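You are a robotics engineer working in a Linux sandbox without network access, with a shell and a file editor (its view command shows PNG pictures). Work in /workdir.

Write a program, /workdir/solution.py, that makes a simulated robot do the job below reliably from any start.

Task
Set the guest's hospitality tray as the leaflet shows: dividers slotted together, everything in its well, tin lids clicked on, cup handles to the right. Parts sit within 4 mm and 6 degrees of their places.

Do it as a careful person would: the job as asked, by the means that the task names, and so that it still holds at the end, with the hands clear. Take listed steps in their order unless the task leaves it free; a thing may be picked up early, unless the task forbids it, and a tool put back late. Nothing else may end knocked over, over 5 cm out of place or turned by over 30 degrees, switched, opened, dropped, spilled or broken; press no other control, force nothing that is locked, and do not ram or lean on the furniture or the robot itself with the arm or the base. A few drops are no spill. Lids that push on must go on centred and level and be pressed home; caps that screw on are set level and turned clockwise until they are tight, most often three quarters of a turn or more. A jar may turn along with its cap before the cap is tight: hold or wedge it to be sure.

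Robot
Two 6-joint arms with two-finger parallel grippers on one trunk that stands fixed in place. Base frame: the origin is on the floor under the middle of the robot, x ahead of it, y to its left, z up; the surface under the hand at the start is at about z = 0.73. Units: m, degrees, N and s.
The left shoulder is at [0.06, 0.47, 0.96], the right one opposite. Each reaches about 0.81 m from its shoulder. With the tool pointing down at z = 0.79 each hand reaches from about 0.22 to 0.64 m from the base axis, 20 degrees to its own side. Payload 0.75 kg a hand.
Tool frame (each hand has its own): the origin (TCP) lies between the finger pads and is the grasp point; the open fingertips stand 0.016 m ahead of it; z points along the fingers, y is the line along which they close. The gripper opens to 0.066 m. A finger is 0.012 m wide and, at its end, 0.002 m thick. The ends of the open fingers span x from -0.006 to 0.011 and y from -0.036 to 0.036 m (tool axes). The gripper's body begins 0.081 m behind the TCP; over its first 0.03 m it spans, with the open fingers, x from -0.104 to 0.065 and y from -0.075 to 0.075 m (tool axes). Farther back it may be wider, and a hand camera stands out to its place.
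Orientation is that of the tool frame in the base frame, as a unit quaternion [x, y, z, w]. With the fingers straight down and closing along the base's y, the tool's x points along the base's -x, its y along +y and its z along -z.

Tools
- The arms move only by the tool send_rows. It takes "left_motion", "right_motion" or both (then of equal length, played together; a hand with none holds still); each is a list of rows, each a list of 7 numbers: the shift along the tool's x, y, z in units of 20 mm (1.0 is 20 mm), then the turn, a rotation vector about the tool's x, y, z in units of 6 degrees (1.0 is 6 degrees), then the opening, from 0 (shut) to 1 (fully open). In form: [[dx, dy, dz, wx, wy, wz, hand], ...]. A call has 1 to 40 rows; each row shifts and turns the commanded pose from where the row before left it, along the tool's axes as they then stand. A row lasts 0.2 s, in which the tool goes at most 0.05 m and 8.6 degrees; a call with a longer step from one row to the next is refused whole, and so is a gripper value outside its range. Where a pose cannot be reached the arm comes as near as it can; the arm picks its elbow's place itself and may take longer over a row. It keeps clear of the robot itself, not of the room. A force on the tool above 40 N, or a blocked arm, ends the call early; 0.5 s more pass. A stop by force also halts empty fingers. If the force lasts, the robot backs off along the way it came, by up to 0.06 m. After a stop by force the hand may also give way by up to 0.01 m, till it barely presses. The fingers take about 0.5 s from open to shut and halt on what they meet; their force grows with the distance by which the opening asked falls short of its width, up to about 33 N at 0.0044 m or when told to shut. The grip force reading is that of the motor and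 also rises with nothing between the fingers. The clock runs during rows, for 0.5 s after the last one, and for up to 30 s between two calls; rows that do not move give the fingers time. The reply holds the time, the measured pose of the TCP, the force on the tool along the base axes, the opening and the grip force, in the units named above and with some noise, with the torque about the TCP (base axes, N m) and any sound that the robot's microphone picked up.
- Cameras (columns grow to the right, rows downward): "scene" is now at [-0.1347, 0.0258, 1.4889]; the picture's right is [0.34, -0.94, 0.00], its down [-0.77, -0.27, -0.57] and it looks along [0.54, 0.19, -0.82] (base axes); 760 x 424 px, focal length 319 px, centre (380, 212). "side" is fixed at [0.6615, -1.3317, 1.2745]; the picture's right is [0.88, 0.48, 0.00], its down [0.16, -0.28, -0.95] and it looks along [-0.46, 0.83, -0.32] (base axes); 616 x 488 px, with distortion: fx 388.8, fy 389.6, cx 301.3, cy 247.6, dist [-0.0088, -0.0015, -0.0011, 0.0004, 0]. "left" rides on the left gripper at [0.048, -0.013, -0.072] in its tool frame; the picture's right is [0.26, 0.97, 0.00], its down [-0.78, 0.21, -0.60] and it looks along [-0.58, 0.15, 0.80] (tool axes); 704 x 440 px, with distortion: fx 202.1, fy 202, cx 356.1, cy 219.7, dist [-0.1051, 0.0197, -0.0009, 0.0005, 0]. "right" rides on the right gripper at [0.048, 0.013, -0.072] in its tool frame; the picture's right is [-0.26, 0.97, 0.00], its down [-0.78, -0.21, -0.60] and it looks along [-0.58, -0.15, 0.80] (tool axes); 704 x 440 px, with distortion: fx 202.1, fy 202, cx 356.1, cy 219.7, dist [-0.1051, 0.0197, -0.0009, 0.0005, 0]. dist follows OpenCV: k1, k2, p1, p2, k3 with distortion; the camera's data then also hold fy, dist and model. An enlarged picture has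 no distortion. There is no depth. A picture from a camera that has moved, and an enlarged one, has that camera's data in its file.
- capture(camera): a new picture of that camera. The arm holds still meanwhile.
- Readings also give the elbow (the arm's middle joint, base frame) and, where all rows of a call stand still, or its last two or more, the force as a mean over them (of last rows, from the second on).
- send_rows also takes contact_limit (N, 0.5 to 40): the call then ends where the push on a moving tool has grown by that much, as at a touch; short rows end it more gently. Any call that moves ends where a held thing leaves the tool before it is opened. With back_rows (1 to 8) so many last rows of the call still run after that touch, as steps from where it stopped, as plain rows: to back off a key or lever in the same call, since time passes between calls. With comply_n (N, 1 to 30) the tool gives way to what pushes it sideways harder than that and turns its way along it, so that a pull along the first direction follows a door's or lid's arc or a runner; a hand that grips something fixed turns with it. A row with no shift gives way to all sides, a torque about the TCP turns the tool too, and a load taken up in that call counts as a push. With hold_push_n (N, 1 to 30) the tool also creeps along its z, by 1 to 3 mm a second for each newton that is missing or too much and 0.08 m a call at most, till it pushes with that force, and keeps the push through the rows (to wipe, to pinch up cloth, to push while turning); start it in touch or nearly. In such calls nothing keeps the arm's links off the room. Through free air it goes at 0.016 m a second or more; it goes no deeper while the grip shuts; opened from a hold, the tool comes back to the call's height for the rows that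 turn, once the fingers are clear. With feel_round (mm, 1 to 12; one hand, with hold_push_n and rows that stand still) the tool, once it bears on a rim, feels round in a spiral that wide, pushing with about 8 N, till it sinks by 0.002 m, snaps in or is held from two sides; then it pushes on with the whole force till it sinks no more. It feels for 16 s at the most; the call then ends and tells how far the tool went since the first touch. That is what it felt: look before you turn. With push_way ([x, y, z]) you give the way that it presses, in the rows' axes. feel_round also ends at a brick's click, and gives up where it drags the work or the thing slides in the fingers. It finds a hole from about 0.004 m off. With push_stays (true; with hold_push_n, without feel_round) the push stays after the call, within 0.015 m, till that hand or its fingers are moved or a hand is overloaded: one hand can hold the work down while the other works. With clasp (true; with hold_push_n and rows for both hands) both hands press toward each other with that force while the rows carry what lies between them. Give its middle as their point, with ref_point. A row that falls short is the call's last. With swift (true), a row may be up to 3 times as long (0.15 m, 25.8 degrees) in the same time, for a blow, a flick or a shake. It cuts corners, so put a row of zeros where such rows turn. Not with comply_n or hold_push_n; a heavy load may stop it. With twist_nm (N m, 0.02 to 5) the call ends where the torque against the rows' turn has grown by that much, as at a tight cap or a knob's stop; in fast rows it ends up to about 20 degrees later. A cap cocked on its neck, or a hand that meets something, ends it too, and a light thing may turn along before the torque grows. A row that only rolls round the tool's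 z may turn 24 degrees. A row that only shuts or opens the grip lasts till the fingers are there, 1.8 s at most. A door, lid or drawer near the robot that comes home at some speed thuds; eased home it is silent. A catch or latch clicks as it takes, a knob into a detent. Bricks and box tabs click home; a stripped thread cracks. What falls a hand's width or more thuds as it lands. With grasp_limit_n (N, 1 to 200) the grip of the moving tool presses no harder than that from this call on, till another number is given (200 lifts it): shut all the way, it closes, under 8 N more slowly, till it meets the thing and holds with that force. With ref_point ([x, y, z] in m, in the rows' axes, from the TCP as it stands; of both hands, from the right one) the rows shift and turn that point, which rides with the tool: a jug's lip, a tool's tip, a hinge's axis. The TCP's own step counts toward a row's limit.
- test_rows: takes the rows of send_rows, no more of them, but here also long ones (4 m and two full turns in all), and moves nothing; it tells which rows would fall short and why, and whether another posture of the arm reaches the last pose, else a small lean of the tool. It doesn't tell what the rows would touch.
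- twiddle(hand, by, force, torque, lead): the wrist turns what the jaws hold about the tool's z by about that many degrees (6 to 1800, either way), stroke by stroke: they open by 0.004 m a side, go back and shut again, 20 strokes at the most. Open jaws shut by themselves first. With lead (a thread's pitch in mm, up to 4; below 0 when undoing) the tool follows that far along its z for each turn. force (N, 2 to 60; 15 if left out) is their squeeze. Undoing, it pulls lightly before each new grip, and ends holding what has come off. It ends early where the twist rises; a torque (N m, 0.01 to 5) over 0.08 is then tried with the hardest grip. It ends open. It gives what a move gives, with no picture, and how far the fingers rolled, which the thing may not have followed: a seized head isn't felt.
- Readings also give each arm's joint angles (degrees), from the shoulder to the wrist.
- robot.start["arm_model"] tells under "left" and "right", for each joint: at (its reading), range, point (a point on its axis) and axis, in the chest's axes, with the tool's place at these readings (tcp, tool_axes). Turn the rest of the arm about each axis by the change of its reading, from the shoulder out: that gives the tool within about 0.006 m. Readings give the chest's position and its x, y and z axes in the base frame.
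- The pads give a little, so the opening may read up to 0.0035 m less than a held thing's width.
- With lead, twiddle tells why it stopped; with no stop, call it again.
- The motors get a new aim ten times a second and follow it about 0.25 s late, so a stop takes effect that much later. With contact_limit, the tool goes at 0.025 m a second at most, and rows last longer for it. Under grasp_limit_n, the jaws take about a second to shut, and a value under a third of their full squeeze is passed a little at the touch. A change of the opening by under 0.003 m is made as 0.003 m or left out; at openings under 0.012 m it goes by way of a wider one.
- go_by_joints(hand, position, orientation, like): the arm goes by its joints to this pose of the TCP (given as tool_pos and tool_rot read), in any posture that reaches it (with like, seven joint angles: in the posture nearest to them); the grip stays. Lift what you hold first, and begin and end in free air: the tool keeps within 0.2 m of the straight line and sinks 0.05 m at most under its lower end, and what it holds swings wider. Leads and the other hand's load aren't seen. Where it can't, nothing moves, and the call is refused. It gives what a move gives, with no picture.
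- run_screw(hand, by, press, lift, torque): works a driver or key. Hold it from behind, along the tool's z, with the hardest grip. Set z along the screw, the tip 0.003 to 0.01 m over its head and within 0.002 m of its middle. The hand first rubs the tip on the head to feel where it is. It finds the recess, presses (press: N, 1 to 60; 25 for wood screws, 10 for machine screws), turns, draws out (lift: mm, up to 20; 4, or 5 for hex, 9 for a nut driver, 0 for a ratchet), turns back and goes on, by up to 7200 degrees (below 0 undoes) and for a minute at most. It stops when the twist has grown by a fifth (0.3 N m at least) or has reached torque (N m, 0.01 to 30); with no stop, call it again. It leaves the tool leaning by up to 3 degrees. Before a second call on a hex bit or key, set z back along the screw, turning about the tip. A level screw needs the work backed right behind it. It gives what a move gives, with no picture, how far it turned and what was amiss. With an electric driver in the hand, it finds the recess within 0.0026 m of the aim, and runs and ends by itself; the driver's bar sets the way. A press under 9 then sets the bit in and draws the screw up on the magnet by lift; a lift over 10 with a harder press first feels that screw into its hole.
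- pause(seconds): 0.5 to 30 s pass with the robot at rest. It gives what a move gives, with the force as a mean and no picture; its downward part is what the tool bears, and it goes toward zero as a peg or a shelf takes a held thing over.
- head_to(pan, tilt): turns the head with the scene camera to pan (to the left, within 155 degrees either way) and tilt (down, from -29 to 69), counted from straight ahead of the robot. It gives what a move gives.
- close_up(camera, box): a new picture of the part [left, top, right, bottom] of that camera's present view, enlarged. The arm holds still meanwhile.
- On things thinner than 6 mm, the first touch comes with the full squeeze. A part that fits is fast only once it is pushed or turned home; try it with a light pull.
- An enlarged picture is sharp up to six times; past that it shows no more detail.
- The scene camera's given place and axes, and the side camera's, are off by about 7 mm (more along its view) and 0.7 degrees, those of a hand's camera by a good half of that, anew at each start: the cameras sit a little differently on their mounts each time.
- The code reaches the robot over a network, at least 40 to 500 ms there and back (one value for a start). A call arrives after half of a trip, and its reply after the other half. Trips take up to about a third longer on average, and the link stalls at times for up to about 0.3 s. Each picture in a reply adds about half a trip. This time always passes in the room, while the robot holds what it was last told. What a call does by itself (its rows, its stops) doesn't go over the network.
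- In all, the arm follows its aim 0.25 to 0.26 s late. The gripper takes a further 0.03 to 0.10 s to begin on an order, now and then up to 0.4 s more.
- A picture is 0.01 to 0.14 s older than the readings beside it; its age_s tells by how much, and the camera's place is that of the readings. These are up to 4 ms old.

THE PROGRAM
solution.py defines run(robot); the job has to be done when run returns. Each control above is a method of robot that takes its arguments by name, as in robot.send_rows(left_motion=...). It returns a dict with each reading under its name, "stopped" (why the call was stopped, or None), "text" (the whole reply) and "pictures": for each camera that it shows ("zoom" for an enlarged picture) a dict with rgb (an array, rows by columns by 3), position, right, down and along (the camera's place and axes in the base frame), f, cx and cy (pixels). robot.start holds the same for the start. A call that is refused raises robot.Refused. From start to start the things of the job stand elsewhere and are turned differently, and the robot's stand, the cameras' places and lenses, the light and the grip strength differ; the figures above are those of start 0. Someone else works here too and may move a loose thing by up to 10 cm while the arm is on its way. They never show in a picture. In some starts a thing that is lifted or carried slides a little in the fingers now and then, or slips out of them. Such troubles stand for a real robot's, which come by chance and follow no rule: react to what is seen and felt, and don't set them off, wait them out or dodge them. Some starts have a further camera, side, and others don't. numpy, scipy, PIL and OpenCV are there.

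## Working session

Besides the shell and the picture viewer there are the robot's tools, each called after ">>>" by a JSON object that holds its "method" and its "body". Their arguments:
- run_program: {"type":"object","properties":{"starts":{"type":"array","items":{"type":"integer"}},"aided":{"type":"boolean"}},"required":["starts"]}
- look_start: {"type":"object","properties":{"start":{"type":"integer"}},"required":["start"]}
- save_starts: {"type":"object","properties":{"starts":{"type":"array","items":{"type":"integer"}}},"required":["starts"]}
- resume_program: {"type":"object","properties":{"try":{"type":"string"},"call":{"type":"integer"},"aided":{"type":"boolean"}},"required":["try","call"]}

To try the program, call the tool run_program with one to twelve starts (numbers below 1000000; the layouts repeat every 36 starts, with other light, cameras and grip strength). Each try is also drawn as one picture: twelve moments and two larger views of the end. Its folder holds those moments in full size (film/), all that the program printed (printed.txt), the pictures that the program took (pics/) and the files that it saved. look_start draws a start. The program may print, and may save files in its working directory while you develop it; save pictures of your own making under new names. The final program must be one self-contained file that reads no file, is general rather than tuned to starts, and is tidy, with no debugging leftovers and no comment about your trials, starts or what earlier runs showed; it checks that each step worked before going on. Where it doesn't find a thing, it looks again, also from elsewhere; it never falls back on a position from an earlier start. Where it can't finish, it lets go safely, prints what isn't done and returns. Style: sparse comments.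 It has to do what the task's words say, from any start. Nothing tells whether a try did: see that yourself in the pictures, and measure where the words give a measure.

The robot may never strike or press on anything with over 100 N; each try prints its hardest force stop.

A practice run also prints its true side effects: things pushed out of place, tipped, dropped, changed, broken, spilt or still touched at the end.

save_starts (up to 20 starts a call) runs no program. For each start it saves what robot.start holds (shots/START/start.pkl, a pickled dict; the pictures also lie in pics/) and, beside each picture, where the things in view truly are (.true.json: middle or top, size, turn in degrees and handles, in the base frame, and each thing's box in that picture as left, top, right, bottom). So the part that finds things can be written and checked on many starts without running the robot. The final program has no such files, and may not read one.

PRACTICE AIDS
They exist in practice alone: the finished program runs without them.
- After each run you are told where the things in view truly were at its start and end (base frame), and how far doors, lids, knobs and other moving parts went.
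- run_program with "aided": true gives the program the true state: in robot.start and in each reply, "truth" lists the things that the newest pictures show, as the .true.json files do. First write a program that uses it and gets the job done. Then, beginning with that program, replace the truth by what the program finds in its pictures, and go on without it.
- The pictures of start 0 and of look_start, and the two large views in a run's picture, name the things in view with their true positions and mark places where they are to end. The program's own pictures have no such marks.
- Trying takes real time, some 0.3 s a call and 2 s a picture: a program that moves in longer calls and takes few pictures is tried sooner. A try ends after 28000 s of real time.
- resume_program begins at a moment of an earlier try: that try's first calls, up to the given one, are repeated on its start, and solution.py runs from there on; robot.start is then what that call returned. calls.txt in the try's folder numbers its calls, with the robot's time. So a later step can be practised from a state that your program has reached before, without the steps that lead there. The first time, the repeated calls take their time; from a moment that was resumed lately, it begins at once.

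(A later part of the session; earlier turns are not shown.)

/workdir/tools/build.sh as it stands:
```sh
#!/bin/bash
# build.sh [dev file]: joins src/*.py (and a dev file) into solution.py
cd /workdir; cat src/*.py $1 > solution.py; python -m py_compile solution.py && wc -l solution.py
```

```bash
cd /workdir; tail -20 runs/038_start1/out.txt; cat dev/drop.py; cat dev/limit.py; cat tools/full.sh
```

```text
                              ~~~~~~~~~~~~~~^^^^^^^^^^^^^^^^^^^^^^
  File "solution.py", line 2520, in attempted
    r = _att(job, *a)
  File "solution.py", line 2369, in attempted
    step(*arguments)
    ~~~~^^^^^^^^^^^^
  File "solution.py", line 2448, in g
    r = f(self, *a, **k); after(self, r, *a, **k); return r
  File "solution.py", line 2361, in recover
    self.park(arm)
    ~~~~~~~~~^^^^^
  File "solution.py", line 1860, in park
    self.travel(arm, pose(arm.chain.base + (0.2, 0.23 * side, 0.07), hand_down(0.5 * side)), TABLE + 0.25)
    ~~~~~~~~~~~^^^^^^^^^^^^^^^^^^^^^^^^^^^^^^^^^^^^^^^^^^^^^^^^^^^^^^^^^^^^^^^^^^^^^^^^^^^^^^^^^^^^^^^^^^^
  File "solution.py", line 2546, in travel
    if not DROPRNG: DROPRNG.append(np.random.default_rng(int(abs(job.world.tray.T[0, 3]) * 1e6)))
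                                                                 ^^^^^^^^^^^^^^^^
AttributeError: 'NoneType' object has no attribute 'T'

END c5 real 6 cpu 0
DROPRNG = []
_travel = Job.travel
def travel(job, arm, T, floor=0.0):
    t = arm.held
    if not DROPRNG: DROPRNG.append(np.random.default_rng(int(abs(job.world.tray.T[0, 3]) * 1e6)))
    rng = DROPRNG[0]
    if t and t.kind.ring and inspect.stack()[1].function in ('put', 'lay') and DROPPED.count(t.kind.name) < 1 + (t.kind.name in ('cup', 'milk', 'saucer')) and DROPPED[-1:] != [t.kind.name] and rng.random() < PDROP:
        DROPPED.append(t.kind.name)
        path = route(arm, T, job.world.obstacles(), apply(arm.hold, t.shape.skin), floor)
        k = min(len(path) - 2, int(len(path) * rng.uniform(0.35, 1.0)))
        if k > 1:
            job.parked.discard(arm)
            rows, at = [], arm.chain.forward(arm.aim)[0]
            for i, q in enumerate(path[:k + 2]):
                d = gap(arm.chain.forward(arm.play.lead(q, 0))[0], at)
                n = int(max(norm(d[:3]) / 0.045, norm(d[3:]) / (8 * DEG))) + 1
                for _ in range(n):
                    rows.append([*(at[:3, :3].T @ d[:3] / n / 0.02), *(at[:3, :3].T @ d[3:] / n / (6 * DEG)), 0 if i < k else min(1, (t.kind.grip_width + 0.02) / SPAN)])
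                    at = nudge(at, d / n)
            for i in range(0, len(rows), 40): job.link.call('send_rows', **{arm.name + '_motion': np.array(rows[i:i + 40]).tolist()})
            arm.aim = None
            job.link.call('send_rows', **{arm.name + '_motion': [[0] * 6 + [arm.width / SPAN]] * 2})
            arm.grip(0)
            P('DROP c%d' % CALLS[0], t.kind.name, 'row %d of %d' % (k, len(path)), (arm.pose @ arm.hold)[:3, 3] * 1000, 'w %.1f' % (arm.width / MM))
            raise Trouble('test drop')
    _travel(job, arm, T, floor)
import inspect
DROPPED = []
Job.travel = travel
_fill = Job.fill
def fill(job, slot):
    if slot.tries > 5 or CALLS[0] > LIMIT: slot.tries = 99; P('TROUBLE c%d GAVE UP' % CALLS[0], slot.kind.name); return
    _fill(job, slot)
Job.fill = fill
Job.search = lambda job, kind: (_ for _ in ()).throw(Trouble('no %s (search skipped)' % kind.name))
#!/bin/bash
cd /workdir; (cat dev/common.py dev/full.py; echo "$1") > /tmp/dev.py; tools/build.sh /tmp/dev.py
```

```bash
cd /workdir; wc -l src/*; cat src/80_job.py
```

```text
    98 src/10_geom.py
   228 src/20_view.py
   250 src/30_shapes.py
    75 src/35_kinds.py
   394 src/40_arm.py
   316 src/50_find.py
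   186 src/60_plan.py
   271 src/70_world.py
   582 src/80_job.py
  2400 total


def next_try(misses, loose):
    """Where a well most likely is, given the spots where its part did not go in."""
    grid = np.array([(x, y) for x in np.arange(-3, 3.1, 0.2) for y in np.arange(-3, 3.1, 0.2)]) * MM

    def enters(spots):
        return 1 / (1 + np.exp((np.linalg.norm(grid[:, None] - spots, axis=-1) - loose) / (0.25 * MM)))

    chance = np.exp(-(grid ** 2).sum(1) / (2 * (0.7 * MM) ** 2)) * (1 - 0.8 * enters(np.array(misses))).prod(1)
    return grid[(chance @ enters(grid)).argmax()]


class Job:
    def __init__(self, robot):
        self.link = Link(robot)
        self.world = World(self.link)
        self.grasps = {kind: Grasps(kind) for kind in KINDS.values() if kind.name != "tray"}
        self.parked, self.acquainted, self.upset, self.tries, self.home = set(), set(), True, 0, None
        self.failures, self.chance = [], np.random.default_rng(0)

    # Getting about

    def travel(self, arm, T, floor=0.0):
        load = apply(arm.hold, arm.held.shape.skin) if arm.held else None
        self.parked.discard(arm)
        arm.sweep(route(arm, T, self.world.obstacles(), load, floor))

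    def approach(self, arm, T):
        """Takes the empty hand to T. Loose things may have been moved, so it passes over those near its way and looks first."""
        way = np.linspace(arm.pose[:2, 3], T[:2, 3], 20)
        tops = [t.top for t in self.world.loose() if np.linalg.norm(way - t.T[:2, 3], axis=1).min() < 0.13 + t.shape.radius]
        floor = max(tops, default=0) + 0.03
        if floor > T[2, 3] + 0.005:
            self.travel(arm, arm.truly(arm.within_reach(raised(T, floor - T[2, 3])[None])[0]), floor)
            self.glance(arm)
        self.travel(arm, T)

    def park(self, arm):
        if arm not in self.parked:
            side = np.sign(arm.chain.base[1])
            self.travel(arm, pose(arm.chain.base + (0.2, 0.23 * side, 0.07), hand_down(0.5 * side)), TABLE + 0.25)
            self.parked.add(arm)

    def ready(self, arm):
        """Gives the room to one arm. On its first turn it learns its errors by looking at the tray from several sides."""
        for other in self.link.arms:
            if other is not arm:
                self.park(other)
        if arm not in self.acquainted:
            tray = self.world.tray
            inward = unit((tray.T[:3, 3] - arm.chain.base) * (1, 1, 0))
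            way = np.arctan2(inward[1], inward[0])
            for turn, back, height, lean in ((0, 0.2, 0.22, 0), (55, 0.14, 0.2, 15), (-55, 0.14, 0.13, 0)):
                yaw = way + turn * DEG
                T = pose(tray.T[:3, 3] - back * np.array([np.cos(yaw), np.sin(yaw), 0]) + UP * height, hand_down(yaw, lean * DEG))
                T = self.hover(arm, arm.truly(arm.within_reach(T[None])[0]), 0, 0.03)
                self.travel(arm, T)
                if self.world.observe(arm, tray, [arm.picture()], 0.55):
                    self.acquainted.add(arm)
            if arm not in self.acquainted:
                raise Trouble(f"the {arm.name} camera does not show the tray")
        return arm

    def hover(self, arm, T, least, margin=9 * MM):
        """The lowest pose above T at which the hand and its load keep well off everything."""
        q = arm.within_reach(lifted([T] * 40, least + np.arange(40) * 5 * MM))
        load = apply(arm.hold, arm.held.shape.skin) if arm.held else None
        clear = self.world.obstacles().clearance(arm, q, max(arm.width, arm.opening * SPAN), load)
        return arm.truly(q[np.minimum(clear, margin).argmax()])

    def view(self, arm, point, yaws=np.arange(0, 360, 30) * DEG, distances=(0.125, 0.15, 0.19, 0.24, 0.3)):
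        """Takes the hand to where its camera looks at a point, along one of these directions."""
        poses, costs = [], []
        for yaw, lean, far in ((a, b * DEG, c) for a in yaws for b in (0, 15, 30, 45) for c in distances):
            R = hand_down(yaw, lean)
            poses.append(pose(point - R @ apply(arm.mount, (0, 0, far)), R))
            costs.append(far * 30 + abs(lean - 15 * DEG) * 3)
        costs = np.array(costs) + rate(arm, np.array(poses), self.world.obstacles(), SPAN, 0, 8 * MM)
        if not np.isfinite(costs.min()):
            raise Stuck(f"the {arm.name} camera cannot get a view")
        arm.opening = 1.0
        self.approach(arm, poses[costs.argmin()])

    # Choosing

    @staticmethod
    def openings(kind):
        """How wide the fingers are before they take a thing and after they let it go."""
        return min(SPAN, kind.grip_width + 0.013), np.clip(kind.grip_width + 0.006, 0.014 if kind.shape is SAUCER else 0, SPAN)

    def pick_costs(self, arm, thing, T):
        grasps = self.grasps[thing.kind]
        poses = T @ turns(thing.kind.round)[None] @ grasps.take[:, None]
        return grasps.cost[:, None] + rate(arm, poses, self.world.obstacles(thing), self.openings(thing.kind)[0], 0.03)

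    def lay_costs(self, arm, saucer, hold, slot):
        poses = np.array([laying(hold, tilts, slot.hides)[[0, -4, -1]] for tilts in TILTS])
        poses = self.world.goal(slot) @ slot.turns[:, None, None] @ poses
        return rate(arm, poses, self.world.obstacles(saucer), self.openings(saucer.kind)[1], 0.03).max(-1) + (((TILTS - 9 * DEG) / (18 * DEG, 6 * DEG)) ** 2).sum(1)

    def put_costs(self, arm, thing, keeps, slot):
        if thing.shape is SAUCER:
            kinds, index = np.unique(keeps, axis=0, return_inverse=True)
            return np.array([self.lay_costs(arm, thing, inv(keep), slot).ravel() for keep in kinds])[index.ravel()]
        poses = self.world.goal(slot) @ slot.turns[None] @ keeps[:, None]
        cost = rate(arm, poses, self.world.obstacles(thing), self.openings(thing.kind)[1], slot.depth + 0.012)
        if slot.kind.shape is LID:
            cost += 10 * np.exp((arm.joints(poses)[..., 1] - arm.chain.high[1] + 5 * DEG).clip(max=0.2) / (1.5 * DEG))
        return cost

    def choose(self, thing, T, slot):
        """The best way to take a thing at T to a slot: cost, arm, and the grasp as taken and held."""
        grasps, best = self.grasps[thing.kind], (np.inf,)
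        for arm in self.link.arms:
            picks = self.pick_costs(arm, thing, T)
            rows = np.flatnonzero(np.isfinite(picks).any(1))
            if len(rows):
                costs = picks[rows].min(1) + self.put_costs(arm, thing, grasps.keep[rows], slot).min(1)
                failed = sum(a is arm and any(norm((B - C)[:2, 3]) < 0.02 for C in (T, self.world.goal(slot))) for a, B in self.failures)
                costs += failed * self.chance.uniform(8, 14, len(rows))
                row = rows[costs.argmin()]
                turn = turns(thing.kind.round)[picks[row].argmin()]
                if costs.min() < best[0]:
                    best = costs.min(), arm, turn @ grasps.take[row], turn @ grasps.keep[row]
        return best

    def free_places(self, thing, rank, count, apart=0.0):
        """The best places on the table for a thing; rank(places, their room) is lowest for these."""
        world, places = self.world, []
        grid = np.array([(x, y, TABLE) for x in np.arange(0.28, 0.7, 0.03) for y in np.arange(-0.6, 0.61, 0.03)
                         if cv2.pointPolygonTest(world.ground, (x, y), True) > 0.01])
        obstacles = world.obstacles(thing)
        obstacles.boxes = obstacles.boxes[1:]
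        room = obstacles.distance(grid + UP * 0.005) - thing.shape.radius
        grid, room = grid[room > 0.02], room[room > 0.02]
        for p in grid[np.argsort(rank(grid, room))]:
            if len(places) < count and all(norm(p - other) > apart for other in places):
                places.append(p)
        return [Slot(thing.kind.name, *apply(inv(world.tray.T), p) / MM, 2) for p in places]

    def stopovers(self, thing, slot):
        """Where a thing can be set down in order to be taken again in another way."""
        if isinstance(thing.shape, Divider):
            stop = copy.copy(slot)
            stop.seat = slot.seat @ flat(0, 0, 0, np.pi)
            return [stop] if thing.shape.slot_up else []
        world = self.world
        stops = [Slot(thing.kind.name, x, y, FLOOR, FOAM - FLOOR) for x, y, r in WELLS["saucer"] + WELLS["bottle"][1:] if r * MM > thing.shape.profile[0, 0] * MM]
        stops += self.free_places(thing, lambda P, room: np.max([np.linalg.norm(P - arm.chain.base, axis=1) for arm in self.link.arms], 0), 6)
        return [stop for stop in stops if all(t is thing or t is world.tray or not overlap(Thing(thing.kind, world.goal(stop), None), t) for t in world.things)]

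    def plan(self, thing, slot):
        """The best way for a thing: its cost, the thing, its next stop, the arm, and the grasp as taken and held."""
        cost, *how = self.choose(thing, thing.T, slot)
        best = cost, thing, slot, *how
        for stop in self.stopovers(thing, slot) if cost > 12 else []:
            first, *how = self.choose(thing, thing.T, stop)
            if first + 4 < best[0]:
                cost = first + 4 + self.choose(thing, self.world.goal(stop), slot)[0]
                if cost < best[0]:
                    best = cost, thing, stop, *how
        return best

    def right(self, thing):
        """A plan that stands a fallen thing on the table, or else lays it so that this can be done next."""
        world, best = self.world, (np.inf,)
        shoulder = min(self.link.arms, key=lambda arm: self.pick_costs(arm, thing, thing.T).min()).chain.base
        stops = self.free_places(thing, lambda P, room: np.abs(np.linalg.norm(P - shoulder, axis=1) - 0.48) - 3 * room, 6, 0.08)
        for stop in stops:
            stop.turns = turns(True)
            cost, *how = self.choose(thing, thing.T, stop)
            best = min(best, (cost, thing, stop, *how), key=lambda way: way[0])
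        for stop, yaw in [(stop, a * DEG) for stop in stops[:3] for a in range(0, 360, 30)] if best[0] > 18 else []:
            T, lying = resting(thing.shape, rot((0, 0, yaw)) @ thing.T[:3, :3], *world.goal(stop)[:3, 3]), copy.copy(stop)
            lying.seat, lying.turns = inv(world.tray.T) @ T, turns(thing.kind.round)
            then = self.choose(thing, T, stop)[0]
            if then + 4 < best[0]:
                cost, *how = self.choose(thing, thing.T, lying)
                best = min(best, (cost + then, thing, lying, *how), key=lambda way: way[0])
        return best

    def make_room(self, thing, slot):
        """A plan that sets aside a loose thing which keeps the hands from this one."""
        world, ends = self.world, np.array([thing.middle, self.world.goal(slot)[:3, 3]])

        def apart(P):
            return np.linalg.norm((P[..., None, :] - ends)[..., :2], axis=-1).min(-1)

        def helps(other, T):
            place, other.T = other.T, T
            cost, other.T = self.plan(thing, slot)[0], place
            return np.isfinite(cost)

        others = [t for t in world.loose() if t is not thing and t.kind.ring and t.shape is not SAUCER and apart(t.middle) < 0.25]
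        for other in sorted(others, key=lambda t: apart(t.middle) - t.shape.height):
            if helps(other, raised(other.T, -1)):
                for stop in self.free_places(other, lambda P, room: 0.05 * np.linalg.norm(P - other.middle, axis=1) - room + (apart(P) < 0.16), 40):
                    cost, *how = self.choose(other, other.T, stop)
                    if cost < 12 and helps(other, world.goal(stop)):
                        return cost, other, stop, *how
        raise Trouble(f"the {slot.kind.name} is out of reach")

    # Looking

    def look(self, arm, thing, margin=8):
        """Measures a standing thing in a close-up of the hand's camera."""
        view = arm.enlarged(apply(thing.T, thing.shape.skin), margin)
        if not self.world.observe(arm, thing, [view]):
            self.world.forget(thing)
            raise Trouble(f"the {thing.kind.name} is not where it was")
        view.T = arm.pose @ arm.mount
        return view

    def glance(self, arm):
        moved = self.tries < 5 and self.world.glance(arm)
        if moved:
            raise Trouble(f"the {moved.kind.name} has been moved")

    def look_down(self, arm, slot):
        """Measures the held thing and the place where it is to go."""
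        world, thing = self.world, arm.held
        thing.hidden = slot.hides and slot.hides + world.goal(slot)[2, 3] - (arm.pose @ arm.hold)[2, 3]
        views = [arm.picture(), arm.enlarged(apply(arm.pose @ arm.hold, thing.shape.skin), 20)]
        if not self.holding(arm) or not world.observe_hold(arm, views[::-1]) and thing.hidden <= 0:
            raise Trouble(f"the {thing.kind.name} is not to be seen in the fingers")
        seen = world.observe(arm, world.tray, views) or not slot.on_tray
        if not seen or isinstance(thing.shape, Divider):
            if not world.observe_from_head(arm) and not seen:
                raise Trouble("the tray is not where it was")
        if slot.base:
            world.observe(arm, slot.base.thing, views[::-1])

    def find_slot(self, arm, divider):
        """Looks at a divider from the side, to tell by its slot which way round it stands."""
        shape = divider.shape
        for _ in range(2):
            notch = apply(divider.T, (shape.slot * MM, 0, 0.02))
            self.view(arm, notch, yaw_of(divider.T) + np.array([90, -90, 70, -70, 110, -110]) * DEG)
            views = [arm.picture(), arm.enlarged(notch[None], 70)]
            if self.world.observe(arm, divider, views, 0.4):
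                sight = self.world.sights(divider, views[1:], arm.pose @ arm.mount, divider.cov)
                cov = turned(spread(np.array([2.5, 0.5, 0.7]), 0.1), divider.T[:3, :3])
                if locate(shape.notch(), divider.T, cov, sight).good(0.35, 8):
                    return
            divider.T = divider.T @ flat(0, 0, 0, np.pi)
        raise Trouble(f"the slot of the {divider.kind.name} is not to be seen")

    def find_handle(self, arm, cup):
        """Looks at a cup from the side, to tell which way its handle points."""
        cup.cov = cup.cov + turned(spread(0, np.array([0, 0, 8])), cup.T[:3, :3])
        for sides in ((90, -90, 120, -120, 150, -150), (30, -30, 60, -60), (0, 180, 165, -165)):
            self.view(arm, cup.middle, yaw_of(cup.T) + np.array(sides) * DEG)
            view = self.look(arm, cup, 45)
            trial = copy.copy(cup)
            if face_handle(trial, *masked(view, view.T, cup.shape, cup.T, in_front(self.world.things, cup, view.T[:3, 3]), 0.025)) > 0.28:
                cup.T = trial.T
                return self.look(arm, cup)
        raise Trouble("the cup's handle is not to be seen")

    def search(self, kind):
        """Looks over the table with the hands' cameras for a thing that the head does not see."""
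        world, patch_of_table = self.world, corners((-0.13, -0.13, 0), (0.13, 0.13, 0.05))
< truncated lines 274-292 >
... self.ready(arm)
        arm.opening = self.openings(kind)[0] / SPAN
        tips = apply(thing.T @ take, [(x * MM, y * arm.opening * SPAN / 2, 0.0167) for x in (-2, 8) for y in (-1, 1)])
        across = (thing.T @ keep)[:3, 1]
        back = -(thing.T @ take)[:3, 2] if kind.shape is SAUCER else unit(UP - across * across[2])
        depth = 0.011 if kind.shape is SAUCER else (apply(thing.T, kind.shape.skin) @ back).max() - (tips @ back).min()
        before = pose(back * (depth + 0.004))
        self.approach(arm, self.hover(arm, before @ thing.T @ take, 0.014))
        self.look(arm, thing, 25)
        self.glance(arm)
        arm.straight(before @ thing.T @ take, 0.02)
        self.look(arm, thing)
        self.lower(arm, thing.T @ take, pose(PAD), (0.8, 0.5, 0.7, 1.2, 2, 1.2), 0.007, back)
        arm.relax()
        arm.grip(0, kind.grip_force)
        about_pads = carry(inv(keep)[:3, 3] - PAD)
        arm.held, arm.hold, thing.seat, thing.hidden, self.home = thing, inv(keep), None, 0.0, (thing.T, arm.pose)
        arm.hold_cov = about_pads @ spread(np.array([1.0, 0.5, 1.0]), np.array([1, 1.5, 1])) @ about_pads.T * (6 if kind.shape is SAUCER else 1)
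        thing.shape = kind.shape
        arm.play.fade(0.5)
        if self.holding(arm):
            droop = -apply(take @ inv(keep), kind.shape.skin)[:, 2].min()
            arm.straight(raised(arm.pose, 0.024 + droop), 0.013)
        if not self.holding(arm):
            raise Trouble(f"the fingers did not get the {kind.name}")
        if not self.world.observe_hold(arm, [arm.enlarged(apply(arm.pose @ arm.hold, kind.shape.skin), 20)]):
            raise Trouble(f"the {kind.name} is not to be seen in the fingers")

    def lower(self, arm, T, point, allowed, stride, back=UP):
        """Comes down to T through free air, step by step."""
        height = (arm.pose - T)[:3, 3] @ back
        for left in np.linspace(height, 0, int(max(height, 0) / stride) + 2)[1:]:
            arm.step(arm.q + arm.correction(pose(back * left) @ T, point, allowed)[0])
        arm.settle(T, point, allowed, 4)

    def sink(self, arm, T, allowed):
        """Lets the held thing down to T, or until it bears on something."""
        stalled = 0
        while stalled < 3:
            left = arm.pose[2, 3] - T[2, 3]
            if left < -0.0015 or left < 0.0008 and stalled:
                break
            if stalled == 2:
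                arm.push(5)
            else:
                arm.step(arm.q + arm.correction(raised(T, left - 0.003), arm.hold, allowed)[0], free=False)
            stalled = stalled + 1 if arm.pose[2, 3] - T[2, 3] > left - 0.0012 else 0

    def press(self, arm):
        """Presses the held lid home, till no gap shows under its rim."""
        lid = arm.held
        lid.shape, lid.hidden = LID_ON_TIN, 0.0
        for force in (9, 14, 19)[self.tries > 1:]:
            arm.push(force)
            arm.relax()
            view = arm.enlarged(apply(arm.pose @ arm.hold, LID.skin), 30)
            if self.world.observe_hold(arm, [view]) and not self.world.gapes(lid, view):
                break

    def put(self, arm, slot):
        world, thing, kind = self.world, arm.held, slot.kind
        self.ready(arm)
        if kind.shape is SAUCER:
            return self.lay(arm, slot)
        costs = self.put_costs(arm, thing, inv(arm.hold)[None], slot)[0]
        if not np.isfinite(costs.min()):
            raise Stuck(f"the {kind.name} cannot be put down as it is held")
        turn, shift, misses = slot.turns[costs.argmin()], np.zeros(3), []

        def aim(height):
            return pose(shift + UP * height) @ world.goal(slot) @ turn @ inv(arm.hold)

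        self.travel(arm, self.hover(arm, aim(0), slot.depth + 0.014))
        self.look_down(arm, slot)
        loose = kind.loose / MM if slot.on_tray else 5
        allowed = (0.6, 0.25, 0.8, 1, 0.3, 0.08) if isinstance(thing.shape, Divider) else (0.3 * loose, 0.3 * loose, 0.8, 1, 1, 2)
        for attempt in range(8):
            arm.straight(aim(slot.depth + 0.007), 0.02, attempt == 0)
            self.lower(arm, aim(slot.depth + 0.004), arm.hold, np.multiply(allowed, 2), 0.004)
            self.look_down(arm, slot)
            self.lower(arm, aim(slot.depth + 0.0012), arm.hold, allowed, 0.004)
            self.sink(arm, aim(0), allowed)
            arm.relax()
            with arm.strained():
                self.look_down(arm, slot)
                miss = gap(thing.T, world.goal(slot) @ turn)
            if miss[2] < slot.entered:
                if slot.needs_press:
                    with contextlib.suppress(Trouble):
                        self.press(arm)
                self.let_go(arm, 0.0 if slot.needs_press else slot.hides)
                return self.inspect(arm, thing, slot)
            misses.append(miss[:2])
            shift[:2] = next_try(misses, kind.loose)
        raise Stuck(f"the {kind.name} does not go in")

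    def lay(self, arm, slot):
        """Lays the held saucer into its well."""
        world, saucer = self.world, arm.held

        def hold():
            x, y, _ = apply(inv(arm.hold), PAD)
            return arm.hold @ flat(0, 0, 0, np.arctan2(-y, -x))

        costs = self.lay_costs(arm, saucer, hold(), slot)
        if not np.isfinite(costs.min()):
            raise Stuck("the saucer cannot be put down as it is held")
        turn, tilt = np.unravel_index(costs.argmin(), costs.shape)

        def path():
            return world.goal(slot) @ slot.turns[turn] @ laying(hold(), TILTS[tilt], slot.hides)

        self.travel(arm, self.hover(arm, path()[0], 0.03))
        self.look_down(arm, slot)
        arm.straight(raised(path()[0], 0.028), 0.02)
        self.look_down(arm, slot)
        self.lower(arm, raised(path()[0], 0.0005), arm.hold, (0.5, 0.5, 0.7, 1.5, 1.5, 2), 0.007)
        poses = path()[1:]
        self.let_go(arm, slot.hides)
        for T in poses:
            arm.step(arm.q + arm.correction(T, pose(PAD), (0.6, 0.6, 0.6, 2, 2, 2))[0], free=False)
        saucer.T, saucer.cov = world.goal(slot), spread(np.array([2, 2, 2]), np.array([3, 3, 1]))
        self.inspect(arm, saucer, slot)

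    def shove(self, arm, saucer, slot):
        """Slides a saucer that rides on the edge of its well, with the shut fingers in its recess."""
        world = self.world
        miss = (world.goal(slot) - saucer.T)[:3, 3] * (1, 1, 0)
        ahead, tip = unit(miss - UP * (miss @ saucer.T[:3, 2]) / saucer.T[2, 2]), pose((0.003, 0, 0.0166))
        poses = np.array([pose(apply(saucer.T, (0, 0, 0.0084) + saucer.T[:3, :3].T @ ahead * 0.012), hand_down(yaw, lean)) @ inv(tip)
                          for yaw in np.arange(0, 360, 15) * DEG for lean in (0, 15 * DEG)])
        costs = rate(arm, poses, world.obstacles(saucer), 0, 0.03) + 3 * np.abs(poses[:, :3, 0] @ ahead) + 10 * (1 + poses[:, 2, 2])
        if not np.isfinite(costs.min()):
            raise Trouble("the saucer is out of reach")
        start = inv(saucer.T) @ poses[costs.argmin()]
        arm.opening = 0.0
        self.travel(arm, self.hover(arm, saucer.T @ start, 0.02))
        self.look(arm, saucer)
        self.lower(arm, saucer.T @ start, tip, (0.8, 0.8, 0.4, 2, 2, 3), 0.007)
        start, way = arm.pose, 0.0075 + norm(miss)
        for far in np.linspace(0, way, int(way / 0.003) + 2)[1:]:
            arm.step(arm.q + arm.correction(pose(ahead * far) @ start, tip, (0.6, 0.6, 0.4, 2, 2, 3))[0], free=False)
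        arm.straight(pose(ahead * (way - 0.004)) @ start, free=False)
        saucer.T, saucer.cov = world.goal(slot), spread(np.array([2, 2, 2]), np.array([3, 3, 1]))
        self.inspect(arm, saucer, slot)

    def let_go(self, arm, hidden):
        thing = arm.held
        thing.T = arm.pose @ arm.hold
        arm.grip(self.openings(thing.kind)[1])
        arm.held, thing.cov, thing.hidden = None, spread(np.array([0.8, 0.8, 1]), np.array([1, 1, 0.5])), hidden
        arm.play.fade(0.5)

    def put_back(self, arm):
        """Sets the held thing down where it was taken."""
        thing, (place, taken) = arm.held, self.home
        poses = np.array([place @ inv(arm.hold), taken])
        costs = rate(arm, poses, self.world.obstacles(), self.openings(thing.kind)[1], 0.02)
        T = poses[int(not np.isfinite(costs[0]))]
        self.travel(arm, self.hover(arm, T, 0.025))
        self.lower(arm, raised(T, 0.01), arm.hold, (0.6, 0.4, 0.8, 1, 1, 1), 0.007)
        self.set_down(arm, T)

    def set_down(self, arm, T):
        self.sink(arm, raised(T, -0.002), (0.6, 0.4, 0.8, 1, 1, 1))
        arm.relax()
        self.let_go(arm, 0.0)
        arm.straight(raised(arm.pose, 0.03), 0.016)

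    def inspect(self, arm, thing, slot):
        """Lifts the empty hand off a thing and sees whether that sits in its slot."""
        world = self.world
        thing.seat = inv(world.tray.T) @ thing.T if slot.on_tray else None
        world.tray.cov = world.tray.cov + spread(np.array([0.4, 0.4, 0]), np.array([0, 0, 0.1]))
        arm.straight(raised(arm.pose, 0.03), 0.016)
        self.judge(arm, thing, slot)

    def judge(self, arm, thing, slot):
        world = self.world
        world.observe(arm, world.tray, [arm.picture()])
        if slot.needs_press:
            thing.shape, thing.hidden = LID_ON_TIN, 0.0
            self.view(arm, thing.T[:3, 3], yaw_of(world.tray.T) + np.array([60, 90, 120, -60, -90, -120]) * DEG, (0.125, 0.15, 0.19))
            if world.gapes(thing, self.look(arm, thing)):
                return
            thing, slot = world.join(thing, slot)
        self.look(arm, thing)
        if thing.shape is CUP and slot.on_tray:
            self.find_handle(arm, thing)
        if slot.holds(inv(world.tray.T) @ thing.T):
            slot.thing = thing

    # The whole job

    def nearer_arm(self, point):
        return min(self.link.arms, key=lambda arm: norm(point - arm.chain.base) + 0.1 * (arm in self.parked))

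    def fill(self, slot):
        """Takes a thing to its slot, or to a stopover on its way there."""
        world, things = self.world, self.world.spare(slot.kind)
        for arm in self.link.arms:
            if arm.held:
                return self.noting(arm, world.goal(slot), self.put, slot) if arm.held in things else self.put_back(arm)
        fallen = max((t for t in world.loose() if t.fallen), key=lambda t: t.top, default=None)
        if fallen and fallen not in things and slot.tries < 5:
            return self.move(fallen, None)
        if not things:
            slot.tries += 2
            return self.search(slot.kind)
        for thing in things:
            arm = self.nearer_arm(thing.middle)
            if thing.seat is not None and (slot.holds(thing.seat) or slot.needs_press and norm((thing.seat - slot.seat)[:3, 3]) < 0.012):
                self.view(self.ready(arm), thing.middle)
                self.judge(arm, thing, slot)
                if slot.thing or slot not in world.slots:
                    return
            if thing.shape is SAUCER and norm((thing.T - world.goal(slot))[:2, 3]) < 0.02 and slot.tries % 3:
                return self.shove(self.ready(arm), thing, slot)
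        things = [t for t in things if t is fallen or t.seat is not None and norm((t.seat - slot.seat)[:2, 3]) < 0.03] or things
        self.move(min(things, key=lambda t: self.choose(t, t.T, slot)[0] if things[1:] else 0), slot)

    def move(self, thing, slot):
        """Takes a thing towards a slot or, with none given, stands it on the table."""
        arm = self.nearer_arm(apply(thing.T, (getattr(thing.shape, "slot", 0) * MM, 0, 0)))
        if thing.seat is None and isinstance(thing.shape, Divider):
            self.find_slot(self.ready(arm), thing)
        elif thing.seat is None and thing.shape is CUP:
            self.find_handle(self.ready(arm), thing)
        elif thing.fallen:
            self.view(self.ready(arm), thing.middle)
            self.look(arm, thing, 25)
        way = self.plan(thing, slot) if slot else (np.inf,)
        if way[0] > 12 and (thing.fallen or not slot):
            way = min(way, self.right(thing), key=lambda way: way[0] + 5 * (way[2:3] != (slot,)))
        if not np.isfinite(way[0]) and not slot:
            raise Trouble(f"the {thing.kind.name} is out of reach")
        _, thing, target, arm, take, keep = way if np.isfinite(way[0]) else self.make_room(thing, slot)
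        self.noting(arm, thing.T, self.pick, thing, take, keep)
        self.noting(arm, self.world.goal(target), self.put, target)

    def noting(self, arm, place, step, *arguments):
        """Does a step and, if it gets stuck, keeps in mind to try another way."""
        try:
            step(arm, *arguments)
        except Stuck:
            self.failures.append((arm, place))
            raise

    def recover(self, unload):
        """Gets the hands clear and looks at everything anew."""
        for arm in self.link.arms:
            if arm.held and not self.holding(arm):
                arm.held.T = arm.pose @ arm.hold
                self.world.forget(arm.held)
                arm.held = None
            if arm not in self.parked:
                if not arm.held:
                    arm.grip(arm.width + 0.006)
                arm.straight(raised(arm.pose, 0.04), 0.02, False)
            if arm.held and unload:
                self.put_back(arm)
            self.park(arm)
        if self.world.head is None:
            self.link.call("head_to", pan=0, tilt=52)
        self.world.survey()
        self.upset = None

    def attempted(self, step, *arguments):
        try:
            step(*arguments)
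            return True
        except (Trouble, self.link.robot.Refused, ValueError, cv2.error) as trouble:
            print(f"Looking again: {trouble}.")
            self.upset = trouble
            return False

    def work(self):
        """Sets the tray, always working on the first open slot, and tells what could not be done."""
        slots, checked = self.world.slots, False
        while True:
            unload = checked or isinstance(self.upset, Stuck) or self.tries % 3 == 0
            if self.upset and not any(self.attempted(self.recover, unload) for _ in range(4)):
                break
            todo = [slot for slot in slots if slot.thing is None and slot.tries < 9 and (slot.base is None or slot.base.thing)]
            if todo:
                todo[0].tries = self.tries = todo[0].tries + 1
                self.attempted(self.fill, todo[0])
            elif checked:
                break
            else:
                self.upset = True
            checked = not todo
        for arm in self.link.arms:
            if arm.held:
                self.attempted(self.set_down, arm, pose((*arm.pose[:2, 3], TABLE), arm.pose[:3, :3]))
        return [slot.kind.name for slot in slots if slot.thing is None]


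def run(robot):
    undone = Job(robot).work()
    print("Not done: " + ", ".join(undone) if undone else "The tray is set.")
```

```bash
cd /workdir; sed -n 268,295p src/80_job.py; cat src/70_world.py
```

```text
                with contextlib.suppress(Stuck):
                    self.view(arm, point, distances=(0.3, 0.36))
                    world.find(arm.enlarged(point + patch_of_table), point[:2] + [[-0.17], [0.17]])
                if world.spare(kind):
                    return
        raise Trouble(f"no {kind.name} is to be seen")

    # Handling

    def holding(self, arm):
        return arm.held and -0.006 < arm.width - arm.held.kind.grip_width < 0.005 and arm.width > 0.0004

    def pick(self, arm, thing, take, keep):
        kind = thing.kind
        self.ready(arm)
        arm.opening = self.openings(kind)[0] / SPAN
        tips = apply(thing.T @ take, [(x * MM, y * arm.opening * SPAN / 2, 0.0167) for x in (-2, 8) for y in (-1, 1)])
        across = (thing.T @ keep)[:3, 1]
        back = -(thing.T @ take)[:3, 2] if kind.shape is SAUCER else unit(UP - across * across[2])
        depth = 0.011 if kind.shape is SAUCER else (apply(thing.T, kind.shape.skin) @ back).max() - (tips @ back).min()
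        before = pose(back * (depth + 0.004))
        self.approach(arm, self.hover(arm, before @ thing.T @ take, 0.014))
        self.look(arm, thing, 25)
        self.glance(arm)
        arm.straight(before @ thing.T @ take, 0.02)
        self.look(arm, thing)
        self.lower(arm, thing.T @ take, pose(PAD), (0.8, 0.5, 0.7, 1.2, 2, 1.2), 0.007, back)
        arm.relax()


class Slot:
    """A place in the tray, or on the part in another slot. `depth` is how far its part goes down once it enters."""

    def __init__(self, name, x, y, z, depth, yaw=0.0, base=None):
        self.kind, self.seat, self.depth = KINDS[name], flat(x * MM, y * MM, z * MM, yaw), depth * MM
        self.base, self.thing, self.on_tray, self.tries, self.turns = base, None, z > 1, 0, turns(self.kind.round)
        self.needs_press = bool(base) and self.kind.shape is LID
        # A tin's lid that is home shows no lower edge.
        self.hides = self.on_tray * (2.5 if self.needs_press else FOAM - FLOOR if name in HOLDERS else depth) * MM
        # A part that is less high above its seat than this has gone in.
        self.entered = 0.004 if self.needs_press else max(0.0025, (self.kind.round and name != "bottle") * self.hides - 0.0015)

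    def holds(self, T):
        """Whether a part at T, in the tray's frame, sits here."""
        miss = gap(T, self.seat)
        return norm(miss[:2]) < 3.2 * MM and miss[2] < 2.6 * MM and tilt_of(T) < 4 * DEG and (self.kind.round or abs(miss[5]) < 4 * DEG)


def leaflet_order():
    slots = [Slot("long divider", 0, CROSSING[1], FLOOR, POSTS - FLOOR), Slot("short divider", CROSSING[0], 0, FLOOR, 34, 90 * DEG)]
    for name in ("strong capsule", "mild capsule"):
        slots += [Slot(name, x, y, FOAM, BLOCK[1][2] - FOAM) for x, y, _ in WELLS[name]]

    def wells(*names):
        return [Slot(name, x, y, FLOOR, FOAM - FLOOR) for name in names for x, y, _ in WELLS[name]]

    def on(base, name, z, depth):
        return Slot(name, *base.seat[:2, 3] / MM, FLOOR + z, depth, base=base)

    green, red, bowl = jars = wells("green tin", "red tin", "sugar bowl")
    lids = [on(green, "green lid", 50.5, 9.5), on(red, "red lid", 50.5, 9.5), on(bowl, "sugar lid", 39.4, 6.3)]
    saucers = wells("saucer")
    return slots + wells("milk") + jars + lids + saucers + [on(saucer, "cup", 7.7, 4) for saucer in saucers] + wells("bottle")


def turned(cov, R):
    return block_diag(R, R) @ cov @ block_diag(R, R).T


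class World:
    """What is known of the things, and the looking that keeps it true."""

    def __init__(self, link):
        self.link, self.slots = link, leaflet_order()
        self.things, self.lost, self.fixtures, self.tray, self.head, self.ground = [], [], {}, None, None, None

    def obstacles(self, *without):
        held = [arm.held for arm in self.link.arms]
        return Obstacles([t for t in self.things if t not in without and t not in held], self.fixtures.values())

    def goal(self, slot):
        T = self.tray.T @ slot.seat
        if slot.base:
            T[:2, 3] = apply(slot.base.thing.T, slot.seat[:3, 3] - slot.base.seat[:3, 3])[:2]
        return T

    def forget(self, thing):
        self.things.remove(thing)
        self.lost.append(thing)
        for slot in self.slots:
            if slot.thing is thing:
                slot.thing = None

    def join(self, lid, slot):
        """Makes one thing of a tin and the lid that has clicked onto it."""
        base, tin = slot.base, slot.base.thing
        tin.kind = base.kind = KINDS["shut " + tin.kind.name]
        tin.shape, tin.T, tin.cov = tin.kind.shape, lid.T @ inv(slot.seat) @ base.seat, lid.cov + spread(0.5, 0.2)
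        tin.seat, base.thing, base.tries = inv(self.tray.T) @ tin.T, None, 0
        self.things.remove(lid)
        self.slots.remove(slot)
        return tin, base

    def gapes(self, lid, view):
        return seam(*self.sights(lid, [view], view.T, lid.cov)[0], lid) > 0.13

    def spare(self, kind):
        """The things of a kind that are not yet in their slots."""
        return [t for t in self.things if t.kind is kind and all(slot.thing is not t for slot in self.slots)]

    def follow_tray(self):
        for thing in self.things:
            if thing.seat is not None:
                thing.T = self.tray.T @ thing.seat

    def sights(self, thing, views, C, cov):
        margin = min(0.05, 0.004 + 3 * np.sqrt(np.diag(cov)[:3].max()) + 2 * thing.shape.size * np.sqrt(np.diag(cov)[3:5].max()))
        others = in_front(self.things, thing, C[:3, 3])
        return [masked(view, C, thing.shape, thing.T, others, margin) for view in views]

    def observe(self, arm, thing, views, least=0.5):
        """Fits a standing thing in a hand's pictures; what differs from the forecast corrects both the thing and the arm."""
        H = -carry(thing.T[:3, 3] - arm.pose[:3, 3]) @ arm.sensitivity()
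        pushed = spread(np.array([6, 6, 0.5]), np.array([0.3, 0.3, 2])) + (thing is not self.tray) * spread(np.array([0, 0, 2]), np.array([4, 4, 0]))
        fit = None
        for trial_cov in (thing.cov, thing.cov + pushed):
            trial_S = H @ arm.P @ H.T + trial_cov
            trial = locate(thing.shape.sunk_to(thing.hidden), thing.T, trial_S, self.sights(thing, views, arm.pose @ arm.mount, trial_S))
            if trial.good(least):
                fit, cov, S = trial, trial_cov, trial_S
            if trial.good(0.7):
                break
            least = max(least + 0.1, trial.match + 0.12)
        if fit is None:
            return False
        seen, share = gap(fit.T, thing.T), cov @ np.linalg.inv(S)
        arm.learn(H, S, fit, seen)
        thing.T = nudge(thing.T, share @ seen)
        thing.cov = cov - share @ (S - fit.cov) @ share.T + spread(np.array([0.1, 0.1, 0.05]), np.array([0.01, 0.01, 0.02]))
        if thing.seat is not None:
            thing.seat = inv(self.tray.T) @ thing.T
        self.follow_tray()
        if arm.held:
            arm.held.T = arm.pose @ arm.hold
        return True

    def observe_hold(self, arm, views):
        """Measures how the held thing sits in the fingers, where it may have slid or pivoted."""
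        thing, T = arm.held, arm.pose
        thing.T = T @ arm.hold
        about_pads = carry(arm.hold[:3, 3] - PAD)
        for shift, turn, least in (((0.5, 0.15, 0.5), (0.3, 1, 0.2), 0.62), ((4, 0.6, 4), (2, 10, 2), 0.5)):
            cov = turned(arm.hold_cov + about_pads @ spread(np.array(shift), np.array(turn)) @ about_pads.T, T[:3, :3])
            fit = locate(thing.shape.sunk_to(thing.hidden), thing.T, cov, self.sights(thing, views, T @ arm.mount, cov))
            if fit.good(least):
                thing.T, arm.hold, arm.hold_cov = fit.T, inv(T) @ fit.T, turned(fit.cov, T[:3, :3].T)
                return True
        return False

    def observe_from_head(self, arm):
        """Measures the held thing against the tray with the head's camera, and tells whether the tray is where it was."""
        thing, T = arm.held, arm.pose
        view = self.overview(self.link.panorama(apply(self.tray.T, self.tray.shape.skin)))
        tray = self.check(view, self.tray, 2, 0.5, True)
        C, cov = self.tray.T @ inv(tray.T) @ view.T, turned(arm.hold_cov, T[:3, :3]) + spread(0.15, 0.02)
        fit = locate(thing.shape.sunk_to(thing.hidden), thing.T, cov, self.sights(thing, [view], C, cov))
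        if tray.good(0.6, 150) and fit.good(0.6, 60):
            thing.T, arm.hold, arm.hold_cov = fit.T, inv(T) @ fit.T, turned(fit.cov, T[:3, :3].T)
        return tray.good(0.6, 150) and norm((tray.T - self.tray.T)[:2, 3]) < 3 * MM

    def overview(self, view):
        """A picture of the head's camera, with the arms marked as blind."""
        view.T = view.told if self.head is None else self.head
        for arm in self.link.arms:
            for hull in arm_hulls(arm):
                view.cover(view.blind, apply(inv(view.T), hull))
        return view

    def loose(self):
        held = [arm.held for arm in self.link.arms]
        return [t for t in self.things if t is not self.tray and t.seat is None and t not in held]

    def check(self, view, thing, shift, turn=1, wide=False):
        """Fits a thing near where it is thought to be."""
        sight = masked(view, view.T, thing.shape, thing.T, in_front(self.things, thing, view.T[:3, 3]))
        shape, cov = thing.shape.sunk_to(thing.hidden), spread(np.array([shift, shift, shift / 2]), np.array([0.3, 0.3, turn]))
        return locate(shape, thing.T, cov, [sight]) if wide else refine(shape, thing.T, thing.T, cov, [sight], (3, 2))

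    def hidden_from(self, view, thing):
        """Whether a picture shows too little of a thing's place to tell if it is there."""
        return self.behind_leaflet(view, thing) or self.check(view, thing, 2).shown < 0.15 * view.f[0] * thing.shape.size

    def behind_leaflet(self, view, thing):
        return any(behind_box(apply(inv(T) @ thing.T, thing.shape.skin), apply(inv(T), view.T[:3, 3]), lo - 0.01, hi + 0.01).any()
                   for name, (T, lo, hi) in self.fixtures.items() if name == "leaflet")

    def glance(self, arm):
        """A loose thing that, as the head or a hand sees, no longer stands where it was."""
        def gone(fit):
            return fit.shown >= 18 and fit.match < 0.42

        scene = View(self.link.call("capture", camera="scene")["pictures"]["scene"])
        doubtful = [thing for thing in self.loose() if thing.kind.ring]
        for view, closer in ((self.overview(scene), lambda P: self.overview(self.link.panorama(P))), (arm.picture(), arm.enlarged)):
            for thing in [thing for thing in doubtful if not self.behind_leaflet(view, thing)]:
                fit = self.check(view, thing, 2)
                if gone(fit):
                    fit = self.check(closer(apply(thing.T, thing.shape.skin)), thing, 3, 8, True)
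                    if gone(fit):
                        return thing
                if fit.good(0.55, 12):
                    doubtful.remove(thing)

    def survey(self):
        """Finds the tray and the loose things with the head's camera. The arms have to be out of the way."""
        (x0, y0), (x1, y1) = AREA
        view = self.overview(self.link.panorama(np.array([(x, y, z) for y in (y0, y1) for x, z in ((x0 + 0.03, TABLE), (x1, TABLE + 0.15))])))
        fit = find_tray(view, self.things)
        if fit is None or not fit.good(0.5, 300):
            raise Trouble("the tray is not to be seen")
        if self.head is None:
            # The tray lies level on the table, which tells how the camera truly sits.
            level = pose(view.T[:3, 3], flat(0, 0, 0, yaw_of(fit.T))[:3, :3] @ fit.T[:3, :3].T) @ pose(-view.T[:3, 3])
            level = raised(level, TABLE - (level @ fit.T)[2, 3])
            self.head = view.T = level @ view.T
            fit.T = level @ fit.T
            self.tray = Thing(KINDS["tray"], fit.T, None)
        self.tray.T, self.tray.cov = flat(*fit.T[:2, 3], TABLE, yaw_of(fit.T)), spread(np.array([0.4, 0.4, 0.1]), np.array([0.03, 0.03, 0.08]))
        loose = self.loose()
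        self.things = [self.tray] + [t for t in self.things if t is not self.tray and t not in loose]
        self.follow_tray()
        if "leaflet" not in self.fixtures:
            T = find_leaflet(view)
            if T is not None:
                T = flat(*T[:2, 3], TABLE, yaw_of(T)) @ pose(R=rot((0, 24 * DEG, 0)))
                self.fixtures["leaflet"] = T, np.array([0, -Sheet.half, 0]), np.array([0.12, Sheet.half, Sheet.height])
        self.find(view, AREA)
        self.find_seated(view)
        for thing in loose:
            if thing.kind in self.missing() and not any(t.kind is thing.kind and norm(t.middle - thing.middle) < 0.01 for t in self.things):
                (self.things if self.hidden_from(view, thing) else self.lost).append(thing)
        self.find_lost(view)
        for slot in self.slots:
            if slot.thing and not any(top.base is slot and top.thing for top in self.slots):
                fit = self.check(view, slot.thing, 1.5, 6)
                moved = gap(fit.T, slot.thing.T)
                if fit.shown >= 40 and not (fit.good(0.42) and norm(moved[:3]) < 3 * MM and (slot.kind.round or abs(moved[5]) < 4 * DEG)):
                    slot.thing = None
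        if self.ground is None:
            self.take_stock()

    def find(self, view, area):
        """Adds the missing things that a picture shows."""
        self.things += find_round(view, [kind for kind in self.missing() if kind.ring], self.things, area)
        for kind in self.missing():
            divider = kind.name in HOLDERS and find_divider(kind, view, self.things)
            if divider:
                self.things.append(divider)
                x, y, z = np.array(HOLDERS[kind.name]) * MM
                self.fixtures.setdefault(kind.name, (divider.T, np.array([-x / 2, -y / 2, -0.004]), np.array([x / 2, y / 2, z - 0.003])))

    def find_seated(self, view):
        """Adds the missing things that a picture shows in their slots, or under a thing that it shows there."""
        borne = []
        for slot in self.slots[::-1]:
            thing = Thing(slot.kind, self.tray.T @ slot.seat, spread(1.5, np.array([0.5, 0.5, 2])))
            thing.seat, thing.hidden = slot.seat, slot.hides
            if slot.kind in self.missing() and not any(t.kind is slot.kind and norm(t.middle - thing.middle) < 0.02 for t in self.things):
                if slot in borne or self.check(view, thing, 1.5, 6).good(0.65, 40):
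                    self.things.append(thing)
                    borne.append(slot.base)

    def find_lost(self, view):
        """Adds the missing things that have fallen, each looked for first where it was last."""
        for lost in self.lost[::-1]:
            if lost.kind.ring and lost.kind in self.missing():
                rest, best = unexplained(view, self.things), (None, 0.5)
                spots = lost.middle[:2] + 0.18 * (np.array(list(np.ndindex(7, 13))) - (3, 6))
                for x, y in sorted(spots[((spots > AREA[0]) & (spots < AREA[1])).all(1)], key=lambda p: norm(p - lost.middle[:2])):
                    if best[1] < 0.65:
                        best = max(best, find_fallen(rest, lost.kind, self.things, x, y), key=lambda found: found[1])
                self.things += filter(None, best[:1])
        self.lost = [thing for thing in {thing.kind: thing for thing in self.lost}.values() if thing.kind in self.missing()]

    def take_stock(self):
        """Notes where the table is sure to be, and that of two like wells the one farther from its parts is filled first."""
        points = np.vstack([apply(self.tray.T, self.tray.shape.skin), *(t.middle for t in self.things)])
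        self.ground = cv2.convexHull(points[:, :2].astype(np.float32))
        for i, (a, b) in enumerate(zip(self.slots, self.slots[1:])):
            parts = [t.middle for t in self.things if t.kind is a.kind is b.kind]
            if parts:
                self.slots[i:i + 2] = sorted((a, b), key=lambda slot: -norm((self.tray.T @ slot.seat)[:3, 3] - np.mean(parts, 0)))

    def missing(self):
        kinds = [slot.kind for slot in self.slots]
        for thing in self.things:
            if thing.kind in kinds:
                kinds.remove(thing.kind)
        return kinds
```

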